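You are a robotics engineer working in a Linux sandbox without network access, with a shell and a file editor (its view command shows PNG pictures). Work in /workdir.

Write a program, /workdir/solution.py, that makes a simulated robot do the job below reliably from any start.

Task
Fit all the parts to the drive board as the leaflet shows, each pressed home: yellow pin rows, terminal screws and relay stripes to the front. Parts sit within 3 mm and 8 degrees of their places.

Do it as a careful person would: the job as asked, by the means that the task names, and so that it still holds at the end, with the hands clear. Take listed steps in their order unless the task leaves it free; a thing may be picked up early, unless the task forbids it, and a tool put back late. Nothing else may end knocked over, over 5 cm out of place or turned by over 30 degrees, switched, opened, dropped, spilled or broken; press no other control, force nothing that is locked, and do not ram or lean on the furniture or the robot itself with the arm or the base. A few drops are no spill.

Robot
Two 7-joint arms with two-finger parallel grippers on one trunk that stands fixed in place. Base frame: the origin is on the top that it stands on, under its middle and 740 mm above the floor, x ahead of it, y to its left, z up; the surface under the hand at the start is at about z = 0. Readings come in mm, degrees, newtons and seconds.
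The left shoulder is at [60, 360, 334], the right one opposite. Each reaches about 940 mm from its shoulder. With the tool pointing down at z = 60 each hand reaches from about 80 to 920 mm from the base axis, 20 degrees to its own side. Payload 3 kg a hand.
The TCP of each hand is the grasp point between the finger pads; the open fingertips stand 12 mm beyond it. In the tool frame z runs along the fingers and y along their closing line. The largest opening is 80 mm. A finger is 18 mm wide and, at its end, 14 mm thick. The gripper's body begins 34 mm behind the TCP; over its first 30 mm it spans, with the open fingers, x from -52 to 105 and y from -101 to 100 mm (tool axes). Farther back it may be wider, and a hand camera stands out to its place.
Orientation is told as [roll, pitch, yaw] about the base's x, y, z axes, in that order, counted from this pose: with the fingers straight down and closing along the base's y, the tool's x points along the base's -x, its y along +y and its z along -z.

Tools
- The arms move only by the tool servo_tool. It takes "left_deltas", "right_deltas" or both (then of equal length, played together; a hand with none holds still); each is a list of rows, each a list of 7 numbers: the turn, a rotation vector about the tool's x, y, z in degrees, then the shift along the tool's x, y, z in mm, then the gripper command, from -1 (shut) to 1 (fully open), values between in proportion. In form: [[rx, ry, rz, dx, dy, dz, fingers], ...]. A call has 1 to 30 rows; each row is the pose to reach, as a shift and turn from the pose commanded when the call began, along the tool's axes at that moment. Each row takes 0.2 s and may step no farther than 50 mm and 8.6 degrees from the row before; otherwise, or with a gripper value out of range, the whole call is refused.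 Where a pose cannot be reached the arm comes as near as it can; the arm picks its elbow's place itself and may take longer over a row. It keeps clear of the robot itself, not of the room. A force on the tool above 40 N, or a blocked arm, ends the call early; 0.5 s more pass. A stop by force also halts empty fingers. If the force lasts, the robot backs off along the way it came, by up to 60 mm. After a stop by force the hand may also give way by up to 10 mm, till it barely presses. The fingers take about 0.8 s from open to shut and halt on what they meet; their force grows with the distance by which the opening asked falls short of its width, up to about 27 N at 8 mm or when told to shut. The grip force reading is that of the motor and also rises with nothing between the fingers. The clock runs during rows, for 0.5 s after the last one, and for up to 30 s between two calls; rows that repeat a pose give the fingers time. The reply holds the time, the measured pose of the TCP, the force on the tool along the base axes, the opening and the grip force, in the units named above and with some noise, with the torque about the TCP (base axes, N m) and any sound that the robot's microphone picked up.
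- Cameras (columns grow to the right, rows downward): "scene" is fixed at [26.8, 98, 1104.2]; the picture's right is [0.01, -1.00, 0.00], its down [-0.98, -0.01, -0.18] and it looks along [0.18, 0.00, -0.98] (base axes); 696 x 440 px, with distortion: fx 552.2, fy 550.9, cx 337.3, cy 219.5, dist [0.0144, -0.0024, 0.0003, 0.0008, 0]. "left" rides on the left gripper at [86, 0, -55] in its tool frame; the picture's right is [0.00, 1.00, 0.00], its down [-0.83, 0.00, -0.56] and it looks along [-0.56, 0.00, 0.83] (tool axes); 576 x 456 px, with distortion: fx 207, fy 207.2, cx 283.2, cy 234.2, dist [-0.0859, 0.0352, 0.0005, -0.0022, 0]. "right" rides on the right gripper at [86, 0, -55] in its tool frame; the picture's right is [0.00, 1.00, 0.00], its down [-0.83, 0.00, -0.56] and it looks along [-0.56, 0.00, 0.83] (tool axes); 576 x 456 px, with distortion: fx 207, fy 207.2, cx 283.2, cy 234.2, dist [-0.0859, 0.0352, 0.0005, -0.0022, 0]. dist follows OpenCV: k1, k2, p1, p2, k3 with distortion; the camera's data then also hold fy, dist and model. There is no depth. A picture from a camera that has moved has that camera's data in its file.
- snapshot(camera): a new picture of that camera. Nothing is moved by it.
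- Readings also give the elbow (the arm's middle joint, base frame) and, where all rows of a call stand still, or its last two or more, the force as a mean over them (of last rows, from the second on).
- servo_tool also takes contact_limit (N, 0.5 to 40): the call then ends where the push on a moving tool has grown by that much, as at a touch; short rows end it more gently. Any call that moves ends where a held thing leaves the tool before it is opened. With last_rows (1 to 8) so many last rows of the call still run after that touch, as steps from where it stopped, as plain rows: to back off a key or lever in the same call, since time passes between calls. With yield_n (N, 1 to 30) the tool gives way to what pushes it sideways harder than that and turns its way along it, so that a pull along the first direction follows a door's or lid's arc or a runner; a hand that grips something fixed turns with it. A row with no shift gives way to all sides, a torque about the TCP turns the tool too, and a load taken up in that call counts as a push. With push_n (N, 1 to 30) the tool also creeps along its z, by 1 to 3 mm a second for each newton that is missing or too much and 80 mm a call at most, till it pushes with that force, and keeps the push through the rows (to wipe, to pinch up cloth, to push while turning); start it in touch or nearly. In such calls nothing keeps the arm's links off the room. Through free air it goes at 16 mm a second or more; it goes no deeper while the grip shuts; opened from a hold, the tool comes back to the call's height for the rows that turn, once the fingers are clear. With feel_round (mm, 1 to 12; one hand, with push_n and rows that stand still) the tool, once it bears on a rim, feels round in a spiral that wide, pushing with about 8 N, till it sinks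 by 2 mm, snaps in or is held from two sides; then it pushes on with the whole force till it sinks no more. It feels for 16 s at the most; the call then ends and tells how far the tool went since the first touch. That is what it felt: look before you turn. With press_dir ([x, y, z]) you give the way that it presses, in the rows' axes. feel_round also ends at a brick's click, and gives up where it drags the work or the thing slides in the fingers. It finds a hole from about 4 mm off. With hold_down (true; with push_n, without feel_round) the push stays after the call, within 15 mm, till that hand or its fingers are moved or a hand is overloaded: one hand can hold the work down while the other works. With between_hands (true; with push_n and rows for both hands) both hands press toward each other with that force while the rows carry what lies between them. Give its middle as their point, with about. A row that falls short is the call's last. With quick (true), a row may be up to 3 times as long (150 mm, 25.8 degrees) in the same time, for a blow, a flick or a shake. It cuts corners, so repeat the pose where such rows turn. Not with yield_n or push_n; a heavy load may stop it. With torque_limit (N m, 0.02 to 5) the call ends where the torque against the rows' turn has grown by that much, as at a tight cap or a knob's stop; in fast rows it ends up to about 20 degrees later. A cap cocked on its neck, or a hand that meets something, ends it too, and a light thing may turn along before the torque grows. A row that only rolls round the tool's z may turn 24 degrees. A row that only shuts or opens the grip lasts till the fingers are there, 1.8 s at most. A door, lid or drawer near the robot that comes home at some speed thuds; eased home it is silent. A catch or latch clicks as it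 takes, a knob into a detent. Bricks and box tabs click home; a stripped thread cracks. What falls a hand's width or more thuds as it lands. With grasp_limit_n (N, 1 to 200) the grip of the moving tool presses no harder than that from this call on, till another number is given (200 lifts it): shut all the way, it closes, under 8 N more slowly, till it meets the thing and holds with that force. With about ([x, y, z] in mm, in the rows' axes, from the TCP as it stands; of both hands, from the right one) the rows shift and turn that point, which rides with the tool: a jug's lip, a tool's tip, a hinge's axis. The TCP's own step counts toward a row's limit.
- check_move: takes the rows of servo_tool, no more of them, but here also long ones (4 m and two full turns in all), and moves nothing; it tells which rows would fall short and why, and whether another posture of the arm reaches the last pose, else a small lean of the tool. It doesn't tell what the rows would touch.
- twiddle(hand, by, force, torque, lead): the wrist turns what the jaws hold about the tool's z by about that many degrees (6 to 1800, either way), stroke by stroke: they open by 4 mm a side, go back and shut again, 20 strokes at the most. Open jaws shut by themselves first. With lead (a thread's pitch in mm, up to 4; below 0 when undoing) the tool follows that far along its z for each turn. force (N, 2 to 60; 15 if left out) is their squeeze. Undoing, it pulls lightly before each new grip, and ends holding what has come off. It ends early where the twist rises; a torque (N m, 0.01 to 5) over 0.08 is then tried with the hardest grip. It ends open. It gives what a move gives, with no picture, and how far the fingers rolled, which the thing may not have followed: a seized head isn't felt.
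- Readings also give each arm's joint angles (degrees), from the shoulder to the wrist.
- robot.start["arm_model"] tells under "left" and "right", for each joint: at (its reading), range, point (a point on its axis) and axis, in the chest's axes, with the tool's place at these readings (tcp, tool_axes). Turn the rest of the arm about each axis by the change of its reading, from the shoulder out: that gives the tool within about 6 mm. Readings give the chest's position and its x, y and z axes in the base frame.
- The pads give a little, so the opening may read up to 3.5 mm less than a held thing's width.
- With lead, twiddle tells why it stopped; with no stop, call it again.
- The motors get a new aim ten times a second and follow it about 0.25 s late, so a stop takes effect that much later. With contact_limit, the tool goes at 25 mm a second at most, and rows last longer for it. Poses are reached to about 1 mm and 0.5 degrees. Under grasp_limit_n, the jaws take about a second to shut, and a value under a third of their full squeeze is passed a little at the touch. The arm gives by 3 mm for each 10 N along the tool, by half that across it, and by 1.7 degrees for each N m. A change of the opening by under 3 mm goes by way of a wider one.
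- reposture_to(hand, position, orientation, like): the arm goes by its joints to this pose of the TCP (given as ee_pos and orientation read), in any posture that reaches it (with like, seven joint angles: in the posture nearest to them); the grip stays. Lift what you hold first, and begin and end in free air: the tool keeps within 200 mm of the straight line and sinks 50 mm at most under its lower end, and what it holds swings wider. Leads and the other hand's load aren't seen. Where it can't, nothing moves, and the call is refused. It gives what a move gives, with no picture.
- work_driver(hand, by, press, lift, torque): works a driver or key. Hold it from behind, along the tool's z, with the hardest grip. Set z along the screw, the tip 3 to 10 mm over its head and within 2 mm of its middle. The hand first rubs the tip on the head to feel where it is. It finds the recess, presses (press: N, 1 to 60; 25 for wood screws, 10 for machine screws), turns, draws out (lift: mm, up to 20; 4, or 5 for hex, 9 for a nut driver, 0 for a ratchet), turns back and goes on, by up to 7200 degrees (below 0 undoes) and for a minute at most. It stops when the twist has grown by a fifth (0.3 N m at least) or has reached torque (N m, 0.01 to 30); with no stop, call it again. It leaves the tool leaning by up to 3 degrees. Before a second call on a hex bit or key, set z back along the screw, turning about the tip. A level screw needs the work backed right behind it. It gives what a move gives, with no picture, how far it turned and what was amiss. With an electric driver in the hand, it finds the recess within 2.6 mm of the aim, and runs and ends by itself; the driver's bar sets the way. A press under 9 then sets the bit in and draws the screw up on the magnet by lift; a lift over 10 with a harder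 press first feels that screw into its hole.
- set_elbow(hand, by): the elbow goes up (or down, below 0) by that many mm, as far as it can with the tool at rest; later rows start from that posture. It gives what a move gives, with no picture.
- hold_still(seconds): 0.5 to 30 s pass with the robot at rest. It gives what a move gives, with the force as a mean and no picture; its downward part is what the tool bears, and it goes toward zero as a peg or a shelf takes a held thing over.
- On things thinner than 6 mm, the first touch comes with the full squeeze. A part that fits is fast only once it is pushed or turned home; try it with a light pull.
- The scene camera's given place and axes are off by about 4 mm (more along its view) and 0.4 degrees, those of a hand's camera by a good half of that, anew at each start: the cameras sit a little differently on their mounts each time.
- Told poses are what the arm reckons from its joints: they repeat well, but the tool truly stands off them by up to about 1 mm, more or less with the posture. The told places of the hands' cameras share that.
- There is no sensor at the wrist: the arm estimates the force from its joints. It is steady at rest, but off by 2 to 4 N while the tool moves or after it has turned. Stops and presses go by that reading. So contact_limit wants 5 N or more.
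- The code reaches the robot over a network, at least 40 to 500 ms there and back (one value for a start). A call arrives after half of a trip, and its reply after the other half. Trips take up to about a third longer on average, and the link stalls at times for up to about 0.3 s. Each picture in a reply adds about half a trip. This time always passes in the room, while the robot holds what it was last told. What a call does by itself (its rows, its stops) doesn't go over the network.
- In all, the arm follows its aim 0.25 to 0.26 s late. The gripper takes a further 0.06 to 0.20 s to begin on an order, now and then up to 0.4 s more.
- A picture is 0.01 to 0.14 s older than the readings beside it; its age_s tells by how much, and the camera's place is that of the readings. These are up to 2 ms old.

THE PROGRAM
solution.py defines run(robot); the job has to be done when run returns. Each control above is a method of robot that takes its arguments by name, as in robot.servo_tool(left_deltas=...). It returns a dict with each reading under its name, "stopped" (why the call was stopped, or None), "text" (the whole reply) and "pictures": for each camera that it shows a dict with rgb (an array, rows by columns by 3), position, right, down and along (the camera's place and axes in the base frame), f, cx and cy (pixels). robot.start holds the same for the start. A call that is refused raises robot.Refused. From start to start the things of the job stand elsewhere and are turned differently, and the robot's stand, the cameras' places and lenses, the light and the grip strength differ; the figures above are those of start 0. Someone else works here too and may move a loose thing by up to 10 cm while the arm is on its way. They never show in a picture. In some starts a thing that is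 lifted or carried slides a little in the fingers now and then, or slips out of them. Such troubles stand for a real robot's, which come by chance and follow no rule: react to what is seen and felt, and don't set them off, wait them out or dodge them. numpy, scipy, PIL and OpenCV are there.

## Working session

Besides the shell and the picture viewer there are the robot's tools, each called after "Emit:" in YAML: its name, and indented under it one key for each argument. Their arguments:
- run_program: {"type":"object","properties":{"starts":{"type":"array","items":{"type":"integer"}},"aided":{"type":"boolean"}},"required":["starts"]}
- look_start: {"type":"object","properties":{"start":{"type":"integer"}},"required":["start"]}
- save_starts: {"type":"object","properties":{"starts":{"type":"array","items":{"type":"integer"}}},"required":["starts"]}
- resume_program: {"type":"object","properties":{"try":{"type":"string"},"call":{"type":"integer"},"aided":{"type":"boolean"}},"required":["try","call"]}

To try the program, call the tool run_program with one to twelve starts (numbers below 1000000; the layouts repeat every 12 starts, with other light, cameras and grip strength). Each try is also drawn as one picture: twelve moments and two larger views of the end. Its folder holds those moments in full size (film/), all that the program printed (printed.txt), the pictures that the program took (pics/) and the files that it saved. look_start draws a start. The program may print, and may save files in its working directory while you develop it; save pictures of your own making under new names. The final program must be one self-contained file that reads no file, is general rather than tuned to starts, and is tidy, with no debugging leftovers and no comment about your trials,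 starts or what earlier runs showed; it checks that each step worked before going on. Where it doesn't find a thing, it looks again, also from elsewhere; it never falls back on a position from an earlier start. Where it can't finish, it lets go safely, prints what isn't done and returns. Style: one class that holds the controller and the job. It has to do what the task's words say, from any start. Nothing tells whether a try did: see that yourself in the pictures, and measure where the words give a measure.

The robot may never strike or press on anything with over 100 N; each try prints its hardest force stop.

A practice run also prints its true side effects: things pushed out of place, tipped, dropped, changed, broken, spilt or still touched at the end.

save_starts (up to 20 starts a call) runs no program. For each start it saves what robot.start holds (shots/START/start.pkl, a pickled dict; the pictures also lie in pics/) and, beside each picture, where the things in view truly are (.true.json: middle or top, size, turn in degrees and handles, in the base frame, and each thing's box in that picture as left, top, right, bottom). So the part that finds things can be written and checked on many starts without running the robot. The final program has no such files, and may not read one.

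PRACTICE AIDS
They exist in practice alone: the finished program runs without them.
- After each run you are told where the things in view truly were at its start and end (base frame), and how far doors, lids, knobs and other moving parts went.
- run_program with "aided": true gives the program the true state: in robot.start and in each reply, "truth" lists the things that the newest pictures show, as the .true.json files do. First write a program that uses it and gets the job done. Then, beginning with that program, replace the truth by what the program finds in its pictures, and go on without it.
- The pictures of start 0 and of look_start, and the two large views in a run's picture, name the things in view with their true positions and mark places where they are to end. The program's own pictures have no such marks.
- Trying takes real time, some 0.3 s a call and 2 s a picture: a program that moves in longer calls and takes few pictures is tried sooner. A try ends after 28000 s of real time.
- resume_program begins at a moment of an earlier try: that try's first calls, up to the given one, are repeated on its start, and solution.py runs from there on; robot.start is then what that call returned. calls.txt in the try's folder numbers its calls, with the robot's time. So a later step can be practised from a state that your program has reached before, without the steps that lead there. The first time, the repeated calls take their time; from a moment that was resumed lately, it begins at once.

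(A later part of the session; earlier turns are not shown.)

```bash
cd /workdir && wc -l src/*.py && cat mk.sh && cat e10.py && cat src/k_handle.py
```

```text
   346 src/a_geometry.py
    83 src/b_camera.py
    92 src/c_board.py
   111 src/d_parts.py
   312 src/e_vision.py
   224 src/f_room.py
   180 src/g_grasps.py
   314 src/h_motion.py
   236 src/i_look.py
   156 src/j_plan.py
   300 src/k_handle.py
  2354 total
cat src/*.py devwrap.py truthlit.py "$1" > solution.py

def wrap(name, after=None, before=None):
    inner = getattr(Assembler, name)
    def method(self, *a, **kw):
        if before: before(self, *a, **kw)
        r = inner(self, *a, **kw)
        if after: after(self, r, *a, **kw)
        return r
    setattr(Dev, name, method)
def yt(P): return np.degrees([np.arctan2(P[1, 0], P[0, 0]), np.arccos(np.clip(P[2, 2], -1, 1))])
def versus(j, model, pose):
    c = carry(pose, model.middle); T = [t for t in j.robot.truth or [] if t['name'] == model.name]
    t = min(T, key=lambda t: np.linalg.norm(c - t['centre']), default=None)
    return '%s %s' % (c.round(1), yt(pose).round(1)) + (' TRUE %s %s %s' % (t['centre'], t['yaw'], t['tilt']) if t else '')
def tilt(T): return np.degrees(np.arccos(min(1, -T[2, 2]))) * np.sign(T[2, 0])
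def desc(p):
    g = p.start.grasps; i = p.index; G = g.poses[i]
    return '%s %s c%.1f w%.1f width %.1f G %s [%.0f %.1f s%.0f]>[%.0f %.1f s%.0f]' % (p.arm.name, 'xyz'[np.abs(G[:3, 1]).argmax()], p.cost, g.weakness[i], g.width[i], G[:3, 3], *[x for s in (p.start, p.goal) for x in (tilt(s.pose @ G), s.costs[i], s.strains[p.arm.name, g.way[i]])]) + (' skew%d' % p.start.skew if p.start.skew else '') + (' SOCKET' if p.goal.in_socket else ' @%s t%.0f' % (p.goal.pose[:3, 3].round().astype(int), yt(p.goal.pose)[1]))
def stock(j, r, views):
    j.event('stock', views=views, truth=j.robot.truth)
    for t in j.things:
        if not t.examined and not getattr(t, 'told', 0): t.told = 1; log('STOCK', t.model.name, t.middle, '%.1f' % t.merit)
wrap('take_stock', stock)
wrap('fill', before=lambda j, s: log('FILL', s.name, s.x, s.y), after=lambda j, r, s: log('FILLED' if r else 'UNFILLED', s.name))
wrap('pick', before=lambda j, t, m: log('PLAN', desc(m)))
wrap('shove', before=lambda j, t, k: log('NUDGE', t.model.name, t.middle, k.arm.name, k.push, 'c%.1f o%.0f t%.0f' % (k.cost, k.opening, tilt(k.way[1]))))
wrap('drag', before=lambda j, t, k: log('NUDGE DRAG', t.model.name, t.middle, k.arm.name, carry(k.way[2] @ inverse(k.way[1]), t.middle), 'tw%.0f t%.0f' % (rotation_vector(k.way[2] @ inverse(k.way[1]))[2], tilt(k.way[1]))))
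wrap('move_on', before=lambda j, t, s: j.event('plan', thing=t, socket=s, bare=j.bare, arm=j.arm.name, joints=[j.reading[h + '_joint angles'] for h in HANDS]))
def again(j, f, view, model, pose, doubt, axes=np.eye(4)):
    T = j.tool(); d = inverse(T)[:3, :3] @ (carry(f.pose, model.middle) - carry(pose, model.middle)); r = inverse(T)[:3, :3] @ rotation_vector(f.pose @ inverse(pose))
    log('AGAIN', 'held' if j.arm.held else '', 'd', d, 'r', r, 'e%.1f c%.1f' % (f.edges, f.colour), versus(j, model, f.pose))
    j.event('again', view=view, model=model, pose=pose, fit=f, tool=T, width=j.width(), held=bool(j.arm.held), truth=j.robot.truth)
wrap('seen_again', again)
wrap('board_offset', lambda j, r, v: log('OFFSET', r.round(2), len(find_labels(v, j.board, 3))))
wrap('push', lambda j, r, d: log('PUSHED %.1f' % (j.top - r[2, 3]), j.last_sound), lambda j, d: (setattr(j, 'top', j.tool()[2, 3]), log('PUSH', d, 0)))
wrap('lower', lambda j, r, g: log('LOWERED %.1f' % r))
wrap('press', before=lambda j, t, s: log('PRESS'))
wrap('calibrate', lambda j, r: log('CAL', j.arm.name, show(j.arm.frame), show(j.arm.mount), show(j.board)))
_fitted = fitted
def fitted(model, views, middle, others, random, expected):
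    f = _fitted(model, views, middle, others, random, expected)
    log('FIT', model.name, 'e%.1f c%.1f r%.2f a%.0f' % (f.edges, f.colour, f.rival, f.amiss), 'rest' * f.resting, versus(JOB, model, f.pose))
    JOB.event('fit', views=views, middle=middle, fit=f, expected=expected, model=model, truth=JOB.robot.truth)
    return f
def run(robot):
    global JOB
    JOB = Dev(robot)
    try: JOB.work()
    except Exception:
        import traceback; log(traceback.format_exc()); raise

    # ------------------------------------------------------------ handling

    def force(self):
        return np.array(self.reading[self.arm.name + '_force'], float)

    def lower(self, goal):
        """Brings the tool gently to a pose, or till it just touches something; tells how far short it is."""
        back = unit(self.arm.aim[:3, 3] - goal[:3, 3])
        self.slide(*[shift(back * left) @ goal for left in (8, 5.5, 3.5, 2, 1, 0)], step=5, rest=1, contact_limit=9)
        given = (self.tool() - self.arm.aim)[:3, 3] @ back
        if given > .2:
            self.slide(shift(back * (given + .3)) @ self.arm.aim)
        return (self.tool() - goal)[:3, 3] @ back

    def snapped(self):
        return self.last_sound.endswith('snap')

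    def push(self, depth):
        """Pushes down by small steps till a part snaps home, the tool has sunk by a depth, or it is stuck.

        A part that has snapped is pressed right down. Then the tool eases off; tells how low it came.
        """
        idle, load, heights = self.force(), np.zeros(3), 2 * [self.tool()[2, 3]]
        give = GIVE * (1 + self.arm.aim[2, 2] ** 2)
        while not self.snapped() and heights[0] - heights[-1] < depth and len(heights) < 25:
            step = shift(*GIVE * load[:2] / 2, -give * np.clip(13 - load[2], 5, 10))
            stopped = self.slide(step @ self.arm.aim, step=.8, rest=2, contact_limit=20)
            load = self.force() - idle
            heights.append(self.tool()[2, 3])
            if stopped or load[2] > (18 if heights[-3] - heights[-1] < .8 else 26):
                break
        if self.snapped():
            self.slide(shift(0, 0, -give * max(19 - load[2], 4)) @ self.arm.aim, step=.3, rest=2, contact_limit=20)
            load = self.force() - idle
        lowest = self.tool()
        self.slide(shift(0, 0, give * max(load[2] - 1, 0)) @ self.arm.aim, step=2)
        return lowest

    def grip(self, opening):
        self.arm.opening = float(opening)
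        self.slide()

    def seen_again(self, view, model, pose, doubt, axes=np.eye(4)):
        """The fit of a part that one view shows near a pose, close to the fingers."""
        middle, fingers = carry(pose, model.middle), placed(self.tool(), finger_boxes(round(self.width() + .5)))
        view = Record(**{**vars(view), 'clear': np.ones_like(view.clear)})
        patches = [patch_of(view, middle, model.radius + 8, joined(self.ground(middle), fingers))]
        return judged(model, aligned(model, pose, patches, COARSE + FINE, doubt, axes), patches)

    def shove(self, thing, stroke):
        hover, start, end, _ = stroke.way
        self.use(stroke.arm)
        self.arm.opening = float(stroke.opening)
        self.go(*stroke.way)
        if self.lower(start) < 2.5:
            self.slide(end, step=4, contact_limit=12)
            self.slide(shift(-2 * unit(stroke.push)) @ self.arm.aim)
        gone = (self.tool() - start)[:3, 3] @ unit(stroke.push)
        self.slide(shift(0, 0, HOVER) @ self.arm.aim, step=8)
        if gone < 3:
            raise Setback(f'the finger did not get to the {thing.model.name}')
        self.note(thing, shift((gone - 3) * unit(stroke.push)) @ thing.pose)

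    def drag(self, thing, stroke):
        _, start, end, _ = stroke.way
        self.use(stroke.arm)
        self.arm.opening = 0.
        self.go(*stroke.way)
        if self.lower(start) < 2.5:
            self.slide(shift(0, 0, -2.5) @ self.arm.aim, step=.5)  # the arm's give makes this a light push
            self.slide(end @ inverse(start) @ self.arm.aim, step=4, contact_limit=12)
            self.note(thing, self.tool() @ inverse(start) @ thing.pose)
        self.slide(shift(0, 0, HOVER) @ self.arm.aim, step=8)
        if thing.examined:
            raise Setback(f'the fingers did not get to the {thing.model.name}')

    def way_off_board(self, thing):
        """The shift that draws a part clear of the board's edge, if it hangs on it or lies under it."""
        corners = carry(inverse(self.board) @ thing.pose, thing.model.corners).reshape(-1, 3)
        middle = carry(inverse(self.board), thing.middle)[:2]
        axis = (np.abs(middle) - BOARD_HALF).argmax()
        overlap = (BOARD_HALF - np.abs(corners[corners[:, 2] < -3, :2])).min(1).max(initial=-np.inf)
        return self.board[:3, axis] * np.sign(middle[axis]) * (overlap + 11 if overlap > -1 else 0)

    def pick(self, thing, move):
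        model, grasps = thing.model, move.start.grasps
        hover, tool = approach(move.start, move.index)
        self.use(move.arm)
        self.arm.opening = float(move.start.openings[move.index])
        self.go(hover, tool)
        fit = self.seen_again(self.snapshot(), model, thing.pose, (.01, .01, 5, 2, 2, .01))
        if difference(fit.pose, thing.pose)[0] > 3 or fit.edges + max(fit.colour, 0) < .5:
            raise Setback(f'the {model.name} has moved')
        if self.lower(shift(0, 0, -1. * (grasps.weakness[move.index] > WEAK)) @ tool) < 2.5:
            self.grip(0)
            if -3.5 < self.width() - grasps.width[move.index] < 1.5 and self.width() > 1.5:
                off = inverse(tool) @ self.tool()
                pose = inverse(tool @ nudge(np.r_[rotation_vector(off), off[:3, 3]] * (0, 1, 0, 1, 0, 1))) @ move.start.pose
                self.arm.held = Record(thing=thing, model=model, move=move, pose=pose, as_taken=pose)
                thing.boxes, self.last_sound = NO_BOXES, ''
                aside = self.way_off_board(thing)
                if aside.any():
                    hover = shift(aside) @ hover
                    self.slide(shift(aside) @ self.arm.aim, step=1)
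            else:
                self.grip(move.start.openings[move.index])
        self.slide(hover, step=6)
        if not self.arm.held:
            raise Setback(f'the fingers missed the {model.name}')
        self.check_hold(self.snapshot(), least=3)

    def check_hold(self, view, least=0):
        """Sees how the held part sits in the fingers, and notes that if it has slid by some least length.

        If it isn't where it was, it is looked for lower down.
        """
        held, tool = self.arm.held, self.tool()
        if self.width() < 1.5:
            raise Setback(f'the {held.model.name} has left the fingers')
        axes = tool @ leaning(Z, unit((carry(held.as_taken, held.model.middle) - CAMERA[:3, 3]) * (1, 0, 1)))
        lower = [shift(0, 0, -slid) @ tool @ held.as_taken for slid in range(0, int(held.model.radius), 3)]
        fits = (self.seen_again(view, held.model, pose, (.3, 3, .3, 3, .3, .1), axes) for pose in [tool @ held.pose, *lower])
        fit = next(fits)
        if fit.edges < .2:
            fit = max([fit, *fits], key=lambda other: other.edges + .3 * (other is fit))
        if difference(fit.pose, tool @ held.pose)[0] >= least:
            held.pose = inverse(tool) @ fit.pose

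    def board_offset(self, view):
        """How far the board's print is off its place in a view."""
        normal, pull = np.eye(3) / 4, np.zeros(3)
        for spot, ray in find_labels(view, self.board, 3):
            ray = unit(view.pose[:3, :3] @ ray)
            across = np.eye(3) - np.outer(ray, ray)
            miss = across @ (view.pose[:3, 3] - carry(self.board, spot))
            normal, pull = normal + across / (1 + miss @ miss), pull + miss / (1 + miss @ miss)
        return np.linalg.solve(normal, pull)

    def let_go(self, site):
        held, self.arm.held = self.arm.held, None
        self.note(held.thing, site.pose if self.snapped() else self.tool() @ held.pose)
        self.grip(site.openings[held.move.index])
        held.thing.snapped = self.snapped()
        hover, tool = approach(site, held.move.index)
        self.slide(hover @ inverse(tool) @ self.arm.aim, step=8)

    def over(self, site):
        """The tool's poses over a site and at it, raised as far as the held part has slid down."""
        held = self.arm.held
        poses = np.array(approach(site, held.move.index))
        return shift(0, 0, site.corners[:, 2].min() - carry(poses[1] @ held.pose, held.model.corners)[..., 2].min()) @ poses

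    def set_down(self, site):
        self.go(*self.over(site))
        self.check_hold(self.snapshot())
        self.lower(shift(0, 0, .1) @ self.over(site)[1])
        if self.width() < 1.5:
            raise Setback(f'the {self.arm.held.model.name} has left the fingers')
        self.let_go(site)

    def insert(self, site, socket):
        """Feels the held part into its socket."""
        held = self.arm.held
        self.go(*self.over(site))
        view = self.snapshot()
        self.check_hold(view)
        home = shift(self.board_offset(view)) @ site.pose
        across = unit(self.arm.aim[:3, 1] * (1, 1, 0))
        for offset in SEARCH:
            over = shift(offset[0] * np.cross(across, Z) + offset[1] * across + (socket.depth + 1.5) * Z)
            over = over @ home @ inverse(held.pose)
            self.slide(shift(0, 0, 2) @ over, step=6, contact_limit=12)
            self.arm.aim = self.tool()
            self.slide(over, rest=3)
            lowest = self.push(socket.depth + 4)
            if not self.snapped():
                self.check_hold(self.snapshot())
            if self.snapped() or (lowest @ held.pose - home)[2, 3] < socket.depth - 2.2:
                return self.let_go(site)
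            self.slide(shift(0, 0, 4) @ self.arm.aim, step=2)
        raise Setback(f'the {held.model.name} does not go into its socket')

    def press(self, thing, socket):
        """Presses a part home with the shut fingertips, and feels how high it stands."""
        model, home = thing.model, self.home(socket)
        top = model.high[(np.maximum(model.low, -model.high)[:, :2] < 6).all(1), 2].max()
        tools = np.array([home @ shift(0, 0, top + FINGER_END) @ turn(Z, yaw) @ DOWN for yaw in range(0, 360, 30)])
        gaps = tool_gap(tools, hand_boxes(0), self.obstacles(thing), 3)
        _, _, arm, tool = min((self.effort(arm, tool) + 60 * (arm is not self.arm) - 40 * gap, number, arm, tool)
                              for number, (arm, (tool, gap)) in enumerate(itertools.product(self.arms, zip(tools, gaps))))
        self.use(arm)
        arm.opening, self.last_sound = 0., ''
        self.go(shift(0, 0, HOVER) @ tool, tool)
        self.lower(shift(0, 0, max((thing.pose - home)[2, 3], 0) + 2) @ tool)
        proud = (self.push(socket.depth + 5) - tool)[2, 3]
        thing.snapped = self.snapped() or proud < (1.2 if thing.snapped else .5)
        self.note(thing, home if thing.snapped else thing.pose)
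        self.slide(shift(0, 0, HOVER) @ tool, step=10)
        if not thing.snapped:
            raise Setback(f'the {model.name} does not go home')

    # ------------------------------------------------------------ the job

    def sits_in(self, thing, socket, height=None):
        """Whether a part stands the right way round in a socket, no higher over its home than a height."""
        home = self.home(socket)
        x, y, z = carry(inverse(home), thing.middle) - thing.model.middle
        return (np.hypot(x, y) < (2.8 if thing.snapped else 1.3) and z < (height or socket.depth - 1)
                and turned_by(thing.model, thing.pose, home) < 10)

    def move_on(self, thing, socket):
        """Carries a part to its socket or to a stop on its way; one that offers no good hold is slid free first."""
        move = self.plan(thing, socket) or self.plan(thing, socket, 270, counts=(1,)) or self.plan(thing, socket, 54)
        weak = move and not thing.moves and move.start.grasps.weakness[move.index] > WEAK
        if weak or not move or thing.setbacks > thing.moves + 1:
            limit = max(self.hold_cost(thing.model, thing.pose, self.obstacles(thing), 47) - 2, 9 if move else 0)
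            for plan, carry_out in ((self.plan_drag, self.drag), (self.plan_shove, self.shove)):
                stroke = plan(thing, limit)
                if stroke:
                    return carry_out(thing, stroke)
        move = move or self.plan(thing, socket, skews=(15, -15, 30, -30, 45, -45))
        if not move:
            raise Setback(f'there is no way to take up the {thing.model.name}')
        self.pick(thing, move)
        return self.insert(move.goal, socket) if move.goal.in_socket else self.set_down(move.goal)

    def advance(self, thing, socket):
        """Takes a part one step toward its home in a socket; tells whether it is seen to be there."""
        if not thing.examined:
            self.examine(thing)
        if thing.snapped and self.sits_in(thing, socket, 2):
            return True
        for other in self.things:
            if not other.examined and np.linalg.norm(other.middle - thing.middle) < 35 + other.model.radius:
                with contextlib.suppress(*TROUBLES):
                    self.examine(other)
        if self.sits_in(thing, socket) and thing.presses < 2:
            thing.presses += 1
            self.press(thing, socket)
        else:
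            self.move_on(thing, socket)
            thing.moves, thing.presses = thing.moves + 1, 0
        return False

    def recover(self):
        """After a setback, notes that the held part is gone, or puts it back, or at worst down where the hand is."""
        arm = self.arm
        arm.mishaps.append(arm.goal)
        for attempt in range(4):
            with contextlib.suppress(*TROUBLES):
                if arm.held:
                    self.slide(rest=3)
                    if self.width() < 1.5:
                        self.forget(arm.held.thing, arm.aim[:3, 3])
                        arm.held = None
                    elif attempt < 3:
                        self.set_down(arm.held.move.start)
                    else:
                        self.slide(shift(0, 0, -arm.aim[2, 3]) @ arm.aim, step=4, contact_limit=9)
                        self.let_go(arm.held.move.start)

    def fill(self, socket):
        """Fits a part to a socket; tells whether that worked."""
        for _ in range(10):
            thing = None
            try:
                thing = min(self.loose(socket), key=lambda thing: 100 * (thing.setbacks - thing.moves)
                            + np.linalg.norm(thing.middle - self.home(socket)[:3, 3]) - 1e4 * self.sits_in(thing, socket))
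                if self.advance(thing, socket):
                    self.note(thing, self.home(socket), examined=True)
                    return True
            except TROUBLES:
                if not thing:
                    break
                thing.setbacks, thing.examined = thing.setbacks + 1, False
                self.recover()
                if thing.setbacks % 3 == 0 and not self.sits_in(thing, socket):
                    self.doubt(thing)
        return False

    def insist(self, step):
        """Tries a step up to three times; tells whether it worked."""
        for _ in range(3):
            try:
                step()
                return True
            except TROUBLES as setback:
                print(f'Setback: {setback}.')
        return False

    def work(self):
        """Fills the sockets in the leaflet's order, goes over them again for any that are empty, and clears the hands."""
        empty = SOCKETS
        if self.insist(self.survey):
            for tries in (3, 1, 1):
                empty = [socket for socket in SOCKETS if not any(self.fill(socket) for _ in range(tries))]
        self.insist(self.park)
        for socket in empty:
            print(f'Not done: a {socket.name} is not fitted.')
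```

```bash
cd /workdir && cat src/h_motion.py && cat src/j_plan.py
```

```text
# ---------------------------------------------------------------- the controller and the job

PARKED = np.array([0., -15., 0., 85., 0., 110., 0.])
JOINT_REACH = np.radians([800., 800., 550., 550., 280., 280., 130.])  # how far a degree of each joint moves the hand
FREE_AIR = 52.  # the gap that the hand keeps when the arm goes by its joints
BODY_GAP = 38.  # the gap that the robot keeps to itself
GIVE = .15  # how far the arm gives across the tool for each newton; along the tool it is twice that
SURE = 3.  # the merit of a find that is beyond doubt
SEARCH = ((0, 0), (1.5, 0), (-1.5, 0), (0, 1.2), (0, -1.2), (3, 0), (-3, 0))  # along the pads, and across them


class Setback(Exception):
    """A step that could not be done as planned."""


TROUBLES = (Setback, ValueError, cv2.error)  # the last two come of pictures that show too little to work with


class Assembler:
    """Finds the parts and fits them, with one arm at work at a time while the other is parked."""

    def __init__(self, robot):
        self.robot, self.reading = robot, robot.start
        self.random = np.random.default_rng(0)
        self.arms = [Record(name=hand, frame=np.eye(4), mount=np.eye(4), calibrated=False, offsets=[],
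                            opening=self.reading[hand + '_grip_width'], held=None, goal=np.eye(4), mishaps=[],
                            lens=lens_of(robot.start['pictures'][hand])) for hand in HANDS]
        for self.arm in self.arms:
            self.arm.aim, self.arm.rest = self.tool(), self.joints()
        self.fixed = joined(FIXED_PARTS, boxes_of([(-45, 45, -30, 30, -50, 10)],
                                                  camera_pose(robot.start['pictures']['scene'])))
        self.walls = self.clutter = self.supports = NO_BOXES
        self.board, self.last_sound = None, ''
        self.things, self.lost_at, self.mistakes = [], {}, {name: [] for name in LOOKS}

    # ------------------------------------------------------------ readings and clearances

    def tool(self):
        """The measured pose of the working hand."""
        pose = shift(np.array(self.reading[self.arm.name + '_ee_pos']))
        angles = self.reading[self.arm.name + '_orientation']
        pose[:3, :3] = Rotation.from_euler('xyz', angles, degrees=True).as_matrix()
        return self.arm.frame @ pose @ DOWN

    def joints(self):
        return np.array(self.reading[self.arm.name + '_joint angles'], float)

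    def width(self):
        return self.reading[self.arm.name + '_grip_width']

    def listen(self):
        """Notes the latest sound. A pop tells that a part has left its socket, so all have to be looked at again."""
        sound = self.reading.get('heard') or ''
        self.last_sound = sound or self.last_sound
        for thing in self.things:
            thing.examined = thing.examined and 'pop' not in sound

    def obstacles(self, *but):
        """All that stands in the room, but for some things."""
        return joined(self.fixed, self.walls, self.clutter, self.supports,
                      *[thing.boxes for thing in self.things if not any(thing is other for other in but)])

    def riding(self):
        """The working hand with what it holds, in the tool's frame."""
        held = self.arm.held
        hand = hand_boxes(round(max(self.arm.opening, self.width())))
        return joined(hand, placed(held.pose, held.model.boxes)) if held else hand

    def slack(self, arm, joints):
        """For N postures, the room that an arm's links have beyond their margins."""
        other = self.arms[arm is self.arms[0]]
        other_tool, other_centres = (a[0] for a in arm_shape(other.name, other.rest))
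        tools, centres = arm_shape(arm.name, joints)
        links = centres[:, SPHERE_LINK >= 1], SPHERE_RADIUS[SPHERE_LINK >= 1]
        body = joined(placed(other_tool, HAND_BODY), ARM_FEET)
        to_body = np.min([sphere_gaps(*links, body).min((1, 2)), tool_gap(tools, HAND_BODY, body, 60) + 12,
                          spheres_gap(*links, other_centres, SPHERE_RADIUS), own_gap(tools, centres),
                          hand_to_spheres(tools, HAND_BODY, other_centres, SPHERE_RADIUS)], 0)
        room = within_reach(joined(self.fixed, self.walls, self.clutter, self.supports), links[0], 100)
        return np.minimum(to_body - BODY_GAP, sphere_gaps(*links, room).min((1, 2), initial=38) - 14)

    def leeway(self, arm, joints):
        """For N postures, the least room that an arm's links (in mm) and joints (in degrees) have to spare."""
        return np.minimum(self.slack(arm, joints), joint_room(joints).min(1) - 1) if len(joints) else np.zeros(0)

    def ease(self, arm, joints, poses):
        """For N postures, how easily the arm follows the tool through some poses, and the postures it ends in.

        The ease is below zero where it can't follow.
        """
        track, keeps_up = followed(arm.name, joints, between(poses, 20., 7.))
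        ease = self.leeway(arm, track.reshape(-1, 7)).reshape(len(joints), -1).min(1)
        return np.where(keeps_up, ease, -99), track[:, -1]

    def postures_at(self, arm, pose):
        """The postures in which an arm can hold a pose and the effort of each, the easiest first."""
        joints = postures(arm.name, pose)
        joints = joints[::len(joints) // 60 + 1]
        ease = self.leeway(arm, joints)
        joints, ease = joints[ease > 0], ease[ease > 0]
        effort = strain(joints, ease) + .25 * np.linalg.norm(joints - self.reading[arm.name + '_joint angles'], axis=1)
        return joints[np.argsort(effort)], np.sort(effort)

    def effort(self, arm, pose):
        return self.postures_at(arm, pose)[1].min(initial=np.inf)

    def postures_for(self, arm, poses):
        """The postures from which an arm can pass through some poses and the strain of each, the easiest first."""
        ends = self.postures_at(arm, poses[-1])[0]
        ends = np.concatenate([ends[:3], ends[3:30:min(len(ends) // 12 + 1, 3)]])
        if not len(ends):
            return ends, np.zeros(0)
        ease, joints = self.ease(arm, ends, [poses[-1], *poses[::-1]])
        joints, strains = joints[ease > 0], strain(ends, ease)[ease > 0]
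        return joints[np.argsort(strains)], np.sort(strains)

    def winding_way(self, arm, pose, joints):
        """A way in small steps from a pose to free air that an arm can follow from one of some postures, or None."""
        riding, obstacles, ways = self.riding(), self.obstacles(), np.tile(pose, (len(joints), 1, 1, 1))
        least_gap = min(tool_gap(pose[None], riding, obstacles)[0] - .5, 8)
        least_ease = min(self.leeway(arm, joints).max(initial=-99) - 1, 0)
        while len(ways) and ways.shape[1] < 28:
            picks = self.random.integers(len(ways), size=150)
            steps = self.random.uniform(-1, 1, (len(picks), 6)) * (3.5, 3.5, 3.5, 10, 10, 10)
            tools = ways[picks, -1] @ [nudge(step) for step in steps]
            track, keeps_up = followed(arm.name, joints[picks], tools[None])
            gaps, ease = tool_gap(tools, riding, obstacles, FREE_AIR + 1), self.leeway(arm, track[:, 0])
            order = np.argsort(-gaps - 2 * np.minimum(ease, 8))
            kept = order[(keeps_up & (ease > least_ease) & (gaps > least_gap))[order]][:20]
            ways, joints = np.concatenate([ways[picks], tools[:, None]], 1)[kept], track[kept, 0]
            if len(kept) and gaps[kept[0]] > FREE_AIR:
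                return list(ways[0])
        return None

    def ways_out(self, arm, pose, joints, winding=3):
        """Ways from a pose to where the hand is well clear of everything: short straight ones, then some that wind."""
        riding, obstacles = self.riding(), self.obstacles()
        if tool_gap(pose[None], riding, obstacles, FREE_AIR + 1)[0] > FREE_AIR:
            yield [pose]
            return
        leans = [Z + turn(Z, angle)[:3, 0] * lean for lean in (.5, 1.2, 3) for angle in range(0, 360, 30)]
        tools = np.array([[shift(way * length) @ pose for length in np.r_[0:150:10, 150:420:25]]
                          for way in unit(np.array([Z, Z - pose[:3, 2], *leans]))])
        gaps = tool_gap(tools.reshape(-1, 4, 4), riding, obstacles, FREE_AIR + 1).reshape(len(tools), -1)
        gaps[np.minimum.accumulate(gaps, 1) < np.minimum(gaps[:, :1] - .5, 5)] = -np.inf
        ends = (gaps > FREE_AIR).argmax(1)
        order = np.argsort(ends + 2 * (np.arange(len(ends)) > 0))
        yield from ([pose, tools[index, ends[index]]] for index in order[ends[order] > 0][:10])
        yield from filter(None, (self.winding_way(arm, pose, joints) for _ in range(winding)))

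    # ------------------------------------------------------------ moving

    def slide(self, *goals, step=30., rest=0, **options):
        """Moves the tool along straight lines. With a contact limit, it tells whether the tool met something."""
        arm = self.arm
        poses = list(between([arm.aim, *(goals or [arm.aim])], step, 6.))
        poses += poses[-1:] * rest
        for first in range(0, len(poses), 28):
            moves = inverse(arm.aim) @ poses[first:first + 28]
            rows = np.array([[*rotation_vector(move), *move[:3, 3], min(arm.opening / 40 - 1, 1)] for move in moves])
            self.reading = self.robot.servo_tool(**{arm.name + '_deltas': rows.tolist()}, **options)
            stopped = self.reading['stopped'] or next((key for key in self.reading if 'out of reach' in key), None)
            arm.aim = self.tool() if stopped else arm.aim @ moves[-1]
            self.listen()
            if stopped:
                if 'contact_limit' not in options:
                    raise Setback(f'the {arm.name} arm stopped: {stopped}')
                return True
        return False

    def is_clear(self, way):
        """Whether the hand keeps a gap along a way, which may be narrow only toward a narrow end."""
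        tools = np.array([way[0], *between(way, 6., 3.)])
        gaps = tool_gap(tools, self.riding(), self.obstacles(), 12)
        steps = np.arange(len(gaps))
        return (gaps >= np.minimum(np.minimum(gaps[0] + steps, gaps[-1] + steps[::-1]) - 2, 10)).all()

    def ways_to(self, goal, detours):
        """Clear ways of the tool to a pose: straight, over the top, and by some detours, the short ones first."""
        aim, ways = self.arm.aim, []
        for number, lift in enumerate([0, 25, 60, *self.random.uniform(0, 70, detours)]):
            a, b = (shift(0, 0, max(aim[2, 3], goal[2, 3]) + lift - end[2, 3]) @ end for end in (aim, goal))
            bend = about(a[:3, 3], turn(Z, self.random.uniform(-175, 175))) @ a
            bend[:2, 3] = (a + b)[:2, 3] / 2 + self.random.normal(size=2) * 50
            ways.append([aim, a, b, goal] if number < 3 else [aim, a, bend, b, goal])
        ways[3:] = sorted(ways[3:], key=lambda way: np.sum([difference(*step) for step in zip(way, way[1:])]))
        return filter(self.is_clear, [[aim, goal], *ways])

    def go(self, *poses):
        """Brings the tool to the first of some poses, in a posture from which it can follow the others.

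        A part is carried low and slowly, and swung by the joints only where nothing else will do.
        """
        arm, way, present, to_beat = self.arm, None, np.inf, 0
        arm.goal = goal = poses[0]
        for option in itertools.islice(self.ways_to(goal, 100 if arm.held else 0), 30 if arm.held else 1):
            ease, end = self.ease(arm, self.joints()[None], [*option, *poses[1:]])
            if ease[0] > to_beat:
                way, present, to_beat = option, 0 if arm.held else strain(end, ease)[0], ease[0] + 3
            if to_beat > 11:
                break
        way = (present > 45 and self.go_round(poses, easier_than=present - 35)) or (present < np.inf and way)
        if not way:
            raise Setback(f'the {arm.name} arm finds no way there')
        if way[1:]:
            self.slide(*way[1:], step=16 if arm.held else 30)
        for _ in range(2):
            if max(difference(arm.aim, self.tool())) < 2:
                return
            arm.aim = self.tool()
            if max(difference(arm.aim, goal)) < 10:
                self.slide(goal)
            else:
                break
        raise Setback(f'the {arm.name} arm fell short')

    def go_round(self, poses, easier_than):
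        """Brings the arm by its joints to free air near the first of some poses, if that suits them better.

        Returns the rest of the way, or None.
        """
        ways = self.ways_out(self.arm, poses[0], self.postures_for(self.arm, poses)[0])
        for way in itertools.islice(ways, 4 if easier_than < np.inf else None):
            joints, strains = self.postures_for(self.arm, [*way[::-1], *poses[1:]])
            if any(self.swing(posture) for posture in joints[strains < easier_than][:2]):
                return way[::-1]
        return None

    def swing(self, posture):
        """Brings the arm to a posture through free air; tells whether there was a way."""
        arm, joints = self.arm, self.joints()[None]
        least_ease = min(self.leeway(arm, joints)[0], 0) - 3
        exits = ((way, *self.ease(arm, joints, [arm.aim, *way])) for way in self.ways_out(arm, arm.aim, joints))
        for way, _, (last,) in itertools.islice((way_out for way_out in exits if way_out[1][0] >= least_ease), 2):
            route = self.route(last, posture)
            if route:
                break
        else:
            return False
        if way[1:]:
            self.slide(*way[1:])
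        for start, node in zip([last, *route], route):
            steps = np.linspace(start, node, int(np.abs((node - start)[:6]).max() // 50) + 2)
            for step in zip(steps, steps[1:]):
                self.reposture(*step)
        return True

    def reposture(self, start, goal, splits=2):
        """Moves the arm by its joints; a move that is refused is tried again in two halves."""
        arm = self.arm
        pose = arm_shape(arm.name, goal)[0][0] @ DOWN
        angles = Rotation.from_matrix(pose[:3, :3]).as_euler('xyz', degrees=True)
        try:
            self.reading = self.robot.reposture_to(hand=arm.name, position=pose[:3, 3].tolist(),
                                                   orientation=angles.tolist(), like=goal.tolist())
        except self.robot.Refused as refusal:
            if not splits:
                raise Setback(f'the {arm.name} arm did not move: {refusal}') from None
            self.reposture(start, (start + goal) / 2, splits - 1)
            return self.reposture((start + goal) / 2, goal, splits - 1)
        arm.aim = self.tool() if self.reading['stopped'] else arm.frame @ pose @ DOWN
        self.listen()
        if self.reading['stopped']:
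            raise Setback(f"the {arm.name} arm stopped: {self.reading['stopped']}")

    def route(self, start, goal):
        """Postures that lead from one to another in straight moves of the joints; none if no way is found."""
        riding, obstacles, ends = self.riding(), self.obstacles(), np.array([start, goal])

        def room(joints, gap):
            tools = arm_shape(self.arm.name, joints)[0]
            return np.min([self.slack(self.arm, joints) - 8, tool_gap(tools, riding, obstacles, gap + 1) - gap,
                           -100 * tools[:, 2, 2] - 35, joints[:, 1] + 40], 0)

        def free(a, b):
            way = np.linspace(a, b, int(np.linalg.norm((b - a) * JOINT_REACH) / 15) + 2)
            away = np.linalg.norm((way[:, None] - ends) * JOINT_REACH, axis=-1)
            allowed = np.minimum(0, (tight + away / 25).min(1))
            return all((room(way[::every], 40) >= allowed[::every]).all() for every in (8, 1))

        tight = np.minimum(room(ends, 40), 0) - 1
        if free(start, goal):
            return [goal]
        trees = [[[start]], [[goal]]]
        for attempt in range(300):
            mine, other = trees[attempt % 2], trees[1 - attempt % 2]
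            aim = self.random.dirichlet((1, 1, 1)) @ [start, goal, PARKED]
            aim = np.clip(aim + self.random.normal(size=7) * min(50, 5 + attempt / 3), JOINT_LOW + 8, JOINT_HIGH - 8)
            branch = min(mine, key=lambda way: np.linalg.norm((way[-1] - aim) * JOINT_REACH))
            nodes = branch[-1] + np.outer((1, .5, .2), aim - branch[-1])
            node = next((node for node in nodes[room(nodes, FREE_AIR) > 0] if free(branch[-1], node)), None)
            if node is None:
                continue
            mine.append(branch + [node])
            twin = min(other, key=lambda way: np.linalg.norm((way[-1] - node) * JOINT_REACH))
            if free(node, twin[-1]):
                way, short, at = (mine[-1] + twin[::-1])[::-1 if attempt % 2 else 1], [], 0
                while at < len(way) - 1:
                    at = next(k for k in range(len(way) - 1, at, -1) if k == at + 1 or free(way[at], way[k]))
                    short.append(way[at])
                return short
        return []

    def park(self):
        if np.abs(self.joints() - PARKED).max() > 15 and not self.swing(PARKED):
            raise Setback(f'the {self.arm.name} arm finds no way to its parking place')
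        self.arm.rest = self.joints()

    def use(self, arm):
        if arm is not self.arm:
            self.park()
            self.arm = arm

    # ------------------------------------------------------------ planning

    def strain_of(self, arm, poses):
        """The least strain with which an arm can come from free air and pass through some poses.

        It is raised where the arm has had a setback.
        """
        joints, strains = self.postures_for(arm, poses)
        least = strains.min(initial=np.inf)
        if 100 < least < np.inf:
            ways = self.ways_out(arm, poses[0], joints, winding=1)
            if not any(len(self.postures_for(arm, [*way[::-1], *poses[1:]])[1]) for way in ways):
                return np.inf
        return least + 150 * sum(np.less(difference(poses[0], pose), (15, 4)).all() for pose in arm.mishaps)

    def arm_cost(self, site, arm, index):
        """What a grasp at a site costs an arm. A way that neither arm can manage is struck off there."""
        way = site.grasps.way[index]
        if (arm.name, way) not in site.strains:
            site.strains[arm.name, way] = self.strain_of(arm, approach(site, index))
            if all(site.strains.get((hand, way)) == np.inf for hand in HANDS):
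                site.costs[site.grasps.way == way] = np.inf
        return max(site.strains[arm.name, way] - 35, 0) / 35

    def transfer(self, start, goals, limit):
        """The best arm and grasp to take a part from a site to one of some others; None if it costs over the limit."""
        grasps, best = start.grasps, None
        for goal in goals:
            base = grasps.weakness + np.float32(np.dot(difference(start.pose, goal.pose), (1 / 150, 1 / 400)))
            left = np.flatnonzero(base + start.costs + goal.costs < limit)
            sites = (goal, start) if goal.in_socket else (start, goal)
            while len(left):
                costs = base[left] + start.costs[left] + goal.costs[left]
                left = left[np.argsort(costs)][:(costs < limit).sum()]
                if not len(left):
                    break
                unchecked = [site for site in sites if not site.openings[left[0]]]
                if unchecked:
                    check_room(unchecked[0], left[unchecked[0].openings[left] == 0][:250])
                    continue
                for arm in self.arms_for(start.pose[:3, 3]):
                    cost = costs.min() + .3 * (arm is not self.arm)
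                    for site in sites:
                        cost += self.arm_cost(site, arm, left[0]) if cost < limit else 0
                    if cost < limit:
                        best, limit = Record(arm=arm, start=start, goal=goal, index=left[0], cost=cost), cost - .2
                left = left[grasps.way[left] != grasps.way[left[0]]]
        return best

    def bare_spots(self, thing, near, count):
        """So many roomy spots on the table and on each pad, not far from a point."""
        others = [other.boxes for other in self.things if other is not thing]
        spots, obstacles = [], joined(taller(self.obstacles(thing), PAD_HEIGHT + 1), *others)
        for level in self.bare:
            room = sphere_gaps(level * (1, 1, 0) + 15 * Z, 0, obstacles).min(-1)
            worth = np.where(room > 40, np.minimum(room, 120) - .15 * np.linalg.norm(level - near, axis=1), -np.inf)
            for _ in range(count):
                if worth.max(initial=-np.inf) > -np.inf:
                    spots.append(level[worth.argmax()])
                    apart = 70 / np.sqrt(count) if spots[-1][2] else 80
                    worth[np.linalg.norm(level - spots[-1], axis=1) < apart] = -np.inf
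        return spots

    def stops(self, thing, near, count):
        """So many places for each way to set a part down: its pose when it is let go and when it has come to rest."""
        model, spots, stops = thing.model, self.bare_spots(thing, near, count // 9), []
        as_it_lies = thing.pose[2, :3], max(model.rests, key=lambda up: up @ thing.pose[2, :3])
        for landing in landings_of(model.name) + [as_it_lies] * bool(np.dot(*as_it_lies) < .99):
            poses = [leaning(landing[1], Z) @ leaning(up, landing[1]) @ shift(-model.middle) for up in landing]
            poses = [shift(0, 0, -carry(pose, model.corners)[..., 2].min()) @ pose for pose in poses]
            yaws = self.random.uniform(0, 360) + 137.5 * np.arange(count)  # the golden angle spreads them evenly
            stops += [shift(spots[k * len(spots) // count]) @ turn(Z, yaw) @ poses for k, yaw in enumerate(yaws) if spots]
        return stops

    def plan(self, thing, socket, places=27, counts=(1, 2, 3), skews=(0,)):
        """The next move of a part: into its socket, or else to a stop on its way there. None if there is none."""
        model, obstacles, home = thing.model, self.obstacles(thing), self.home(socket)
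        homes = [site_of(model, home @ twin, obstacles, in_socket=True) for twin in model.twins]
        stops, toll = self.stops(thing, home[:3, 3], places), 2 + min(thing.moves, 4)
        site = functools.lru_cache(200)(lambda stop, at_rest: site_of(model, stops[stop][at_rest], obstacles))

        def least_cost(pose):
            return toll + (1.5 if pose[2, 2] > .7 else 6 if pose[2, 2] > -.7 else 15)

        def best_move(start, count, turned, limit):
            """The first move of a good way with up to so many stops; at the first one it is turned, or not."""
            best = None if start.skew else self.transfer(start, homes, min(limit, 16))
            for stop, (_, pose) in enumerate(stops if count else ()):
                limit = min(limit, .85 * best.cost) if best else limit
                suits = {True: pose[2, 2] > start.pose[2, 2] + .4, False: pose[2, :3] @ start.pose[2, :3] > .75}
                if suits.get(turned, any(suits.values())) and limit > least_cost(pose) + 1:
                    move = self.transfer(start, [site(stop, 0)], min(limit - least_cost(pose), 20))
                    if move and move.cost + onward(stop, count - 1) < limit:
                        best, move.cost = move, move.cost + onward(stop, count - 1)
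            return best

        @functools.cache
        def onward(stop, count):
            move = best_move(site(stop, 1), count, True, 50)
            return toll + difference(*stops[stop])[1] / 20 + (move.cost if move else np.inf)

        starts = [site_of(model, thing.pose, obstacles, skew=skew) for skew in skews]
        starts = [start for start in starts if self.transfer(start, [start], 40)]
        moves = (best_move(start, count, False if start.skew else None, 60) for count in counts for start in starts)
        return next(filter(None, moves), None)

    def hold_cost(self, model, pose, obstacles, limit):
        """What it costs to take a part up and set it down again at a pose, up to a limit."""
        site = site_of(model, pose, obstacles)
        move = self.transfer(site, [site], limit)
        return move.cost if move else limit

    def pushes_for(self, thing, length, limit):
        """Shifts of a length along the ground after which taking a part up costs less than a limit, the best first."""
        obstacles, found = self.obstacles(thing), []
        for angle in range(0, 360, 15):
            push = length * turn(Z, angle)[:3, 0]
            track = np.array([shift(share * push) @ thing.pose for share in np.linspace(0, 1, length // 5)])
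            fall = fall_along(thing.model, track, obstacles)
            cost = self.hold_cost(thing.model, track[-1], obstacles, limit) if fall < 8 else limit
            found += [(cost + fall / 4, push)] if cost < limit else []
        return sorted(found, key=lambda option: option[0])

    def plan_drag(self, thing, limit):
        """A stroke of the shut fingertips that draws and turns a part to where it can be taken up, or None."""
        obstacles, best = self.obstacles(thing), None
        strokes = (Record(arm=arm, way=way) for way in itertools.islice(drags_for(thing, obstacles, self.random), 200)
                   for arm in self.arms_for(thing.middle) if self.strain_of(arm, way) < 150)
        for stroke in itertools.islice(strokes, 80):
            cost = self.hold_cost(thing.model, stroke.way[2] @ inverse(stroke.way[1]) @ thing.pose, obstacles, limit)
            if cost < limit:
                best, limit = stroke, .9 * cost
        return best

    def plan_shove(self, thing, limit):
        """A stroke of one fingertip that pushes a part to where it can be taken up. None if there is none."""
        angles = self.random.uniform((-180, -55, -30), (180, 38, 30), (2000, 3))
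        tools = tools_at(thing.middle + 12 * Z, angles)
        reachable = (row for row, tool in zip(angles, tools) if any(self.effort(arm, tool) < np.inf for arm in self.arms))
        angles, strokes = list(itertools.islice(reachable, 200)) or angles, []
        for length in (40, 70, 120):
            for onward, push in (self.pushes_for(thing, length, limit) * 5)[:10]:
                for cost, tool, opening in strokes_for(thing, push, self.obstacles(thing), angles, self.random)[:40]:
                    way = [shift(0, 0, HOVER) @ tool, tool, shift(push) @ tool, shift(push + HOVER * Z) @ tool]
                    strains = [(arm, self.strain_of(arm, way)) for arm in self.arms]
                    strokes += [Record(arm=arm, way=way, opening=opening, push=push, cost=onward + cost + strain / 25)
                                for arm, strain in strains if strain < np.inf]
                if len(strokes) > 40:
                    break
            if strokes:
                break
        return min(strokes, key=lambda stroke: stroke.cost, default=None)

    def home(self, socket):
        return self.board @ shift(socket.x, socket.y, socket.height - socket.depth)
```

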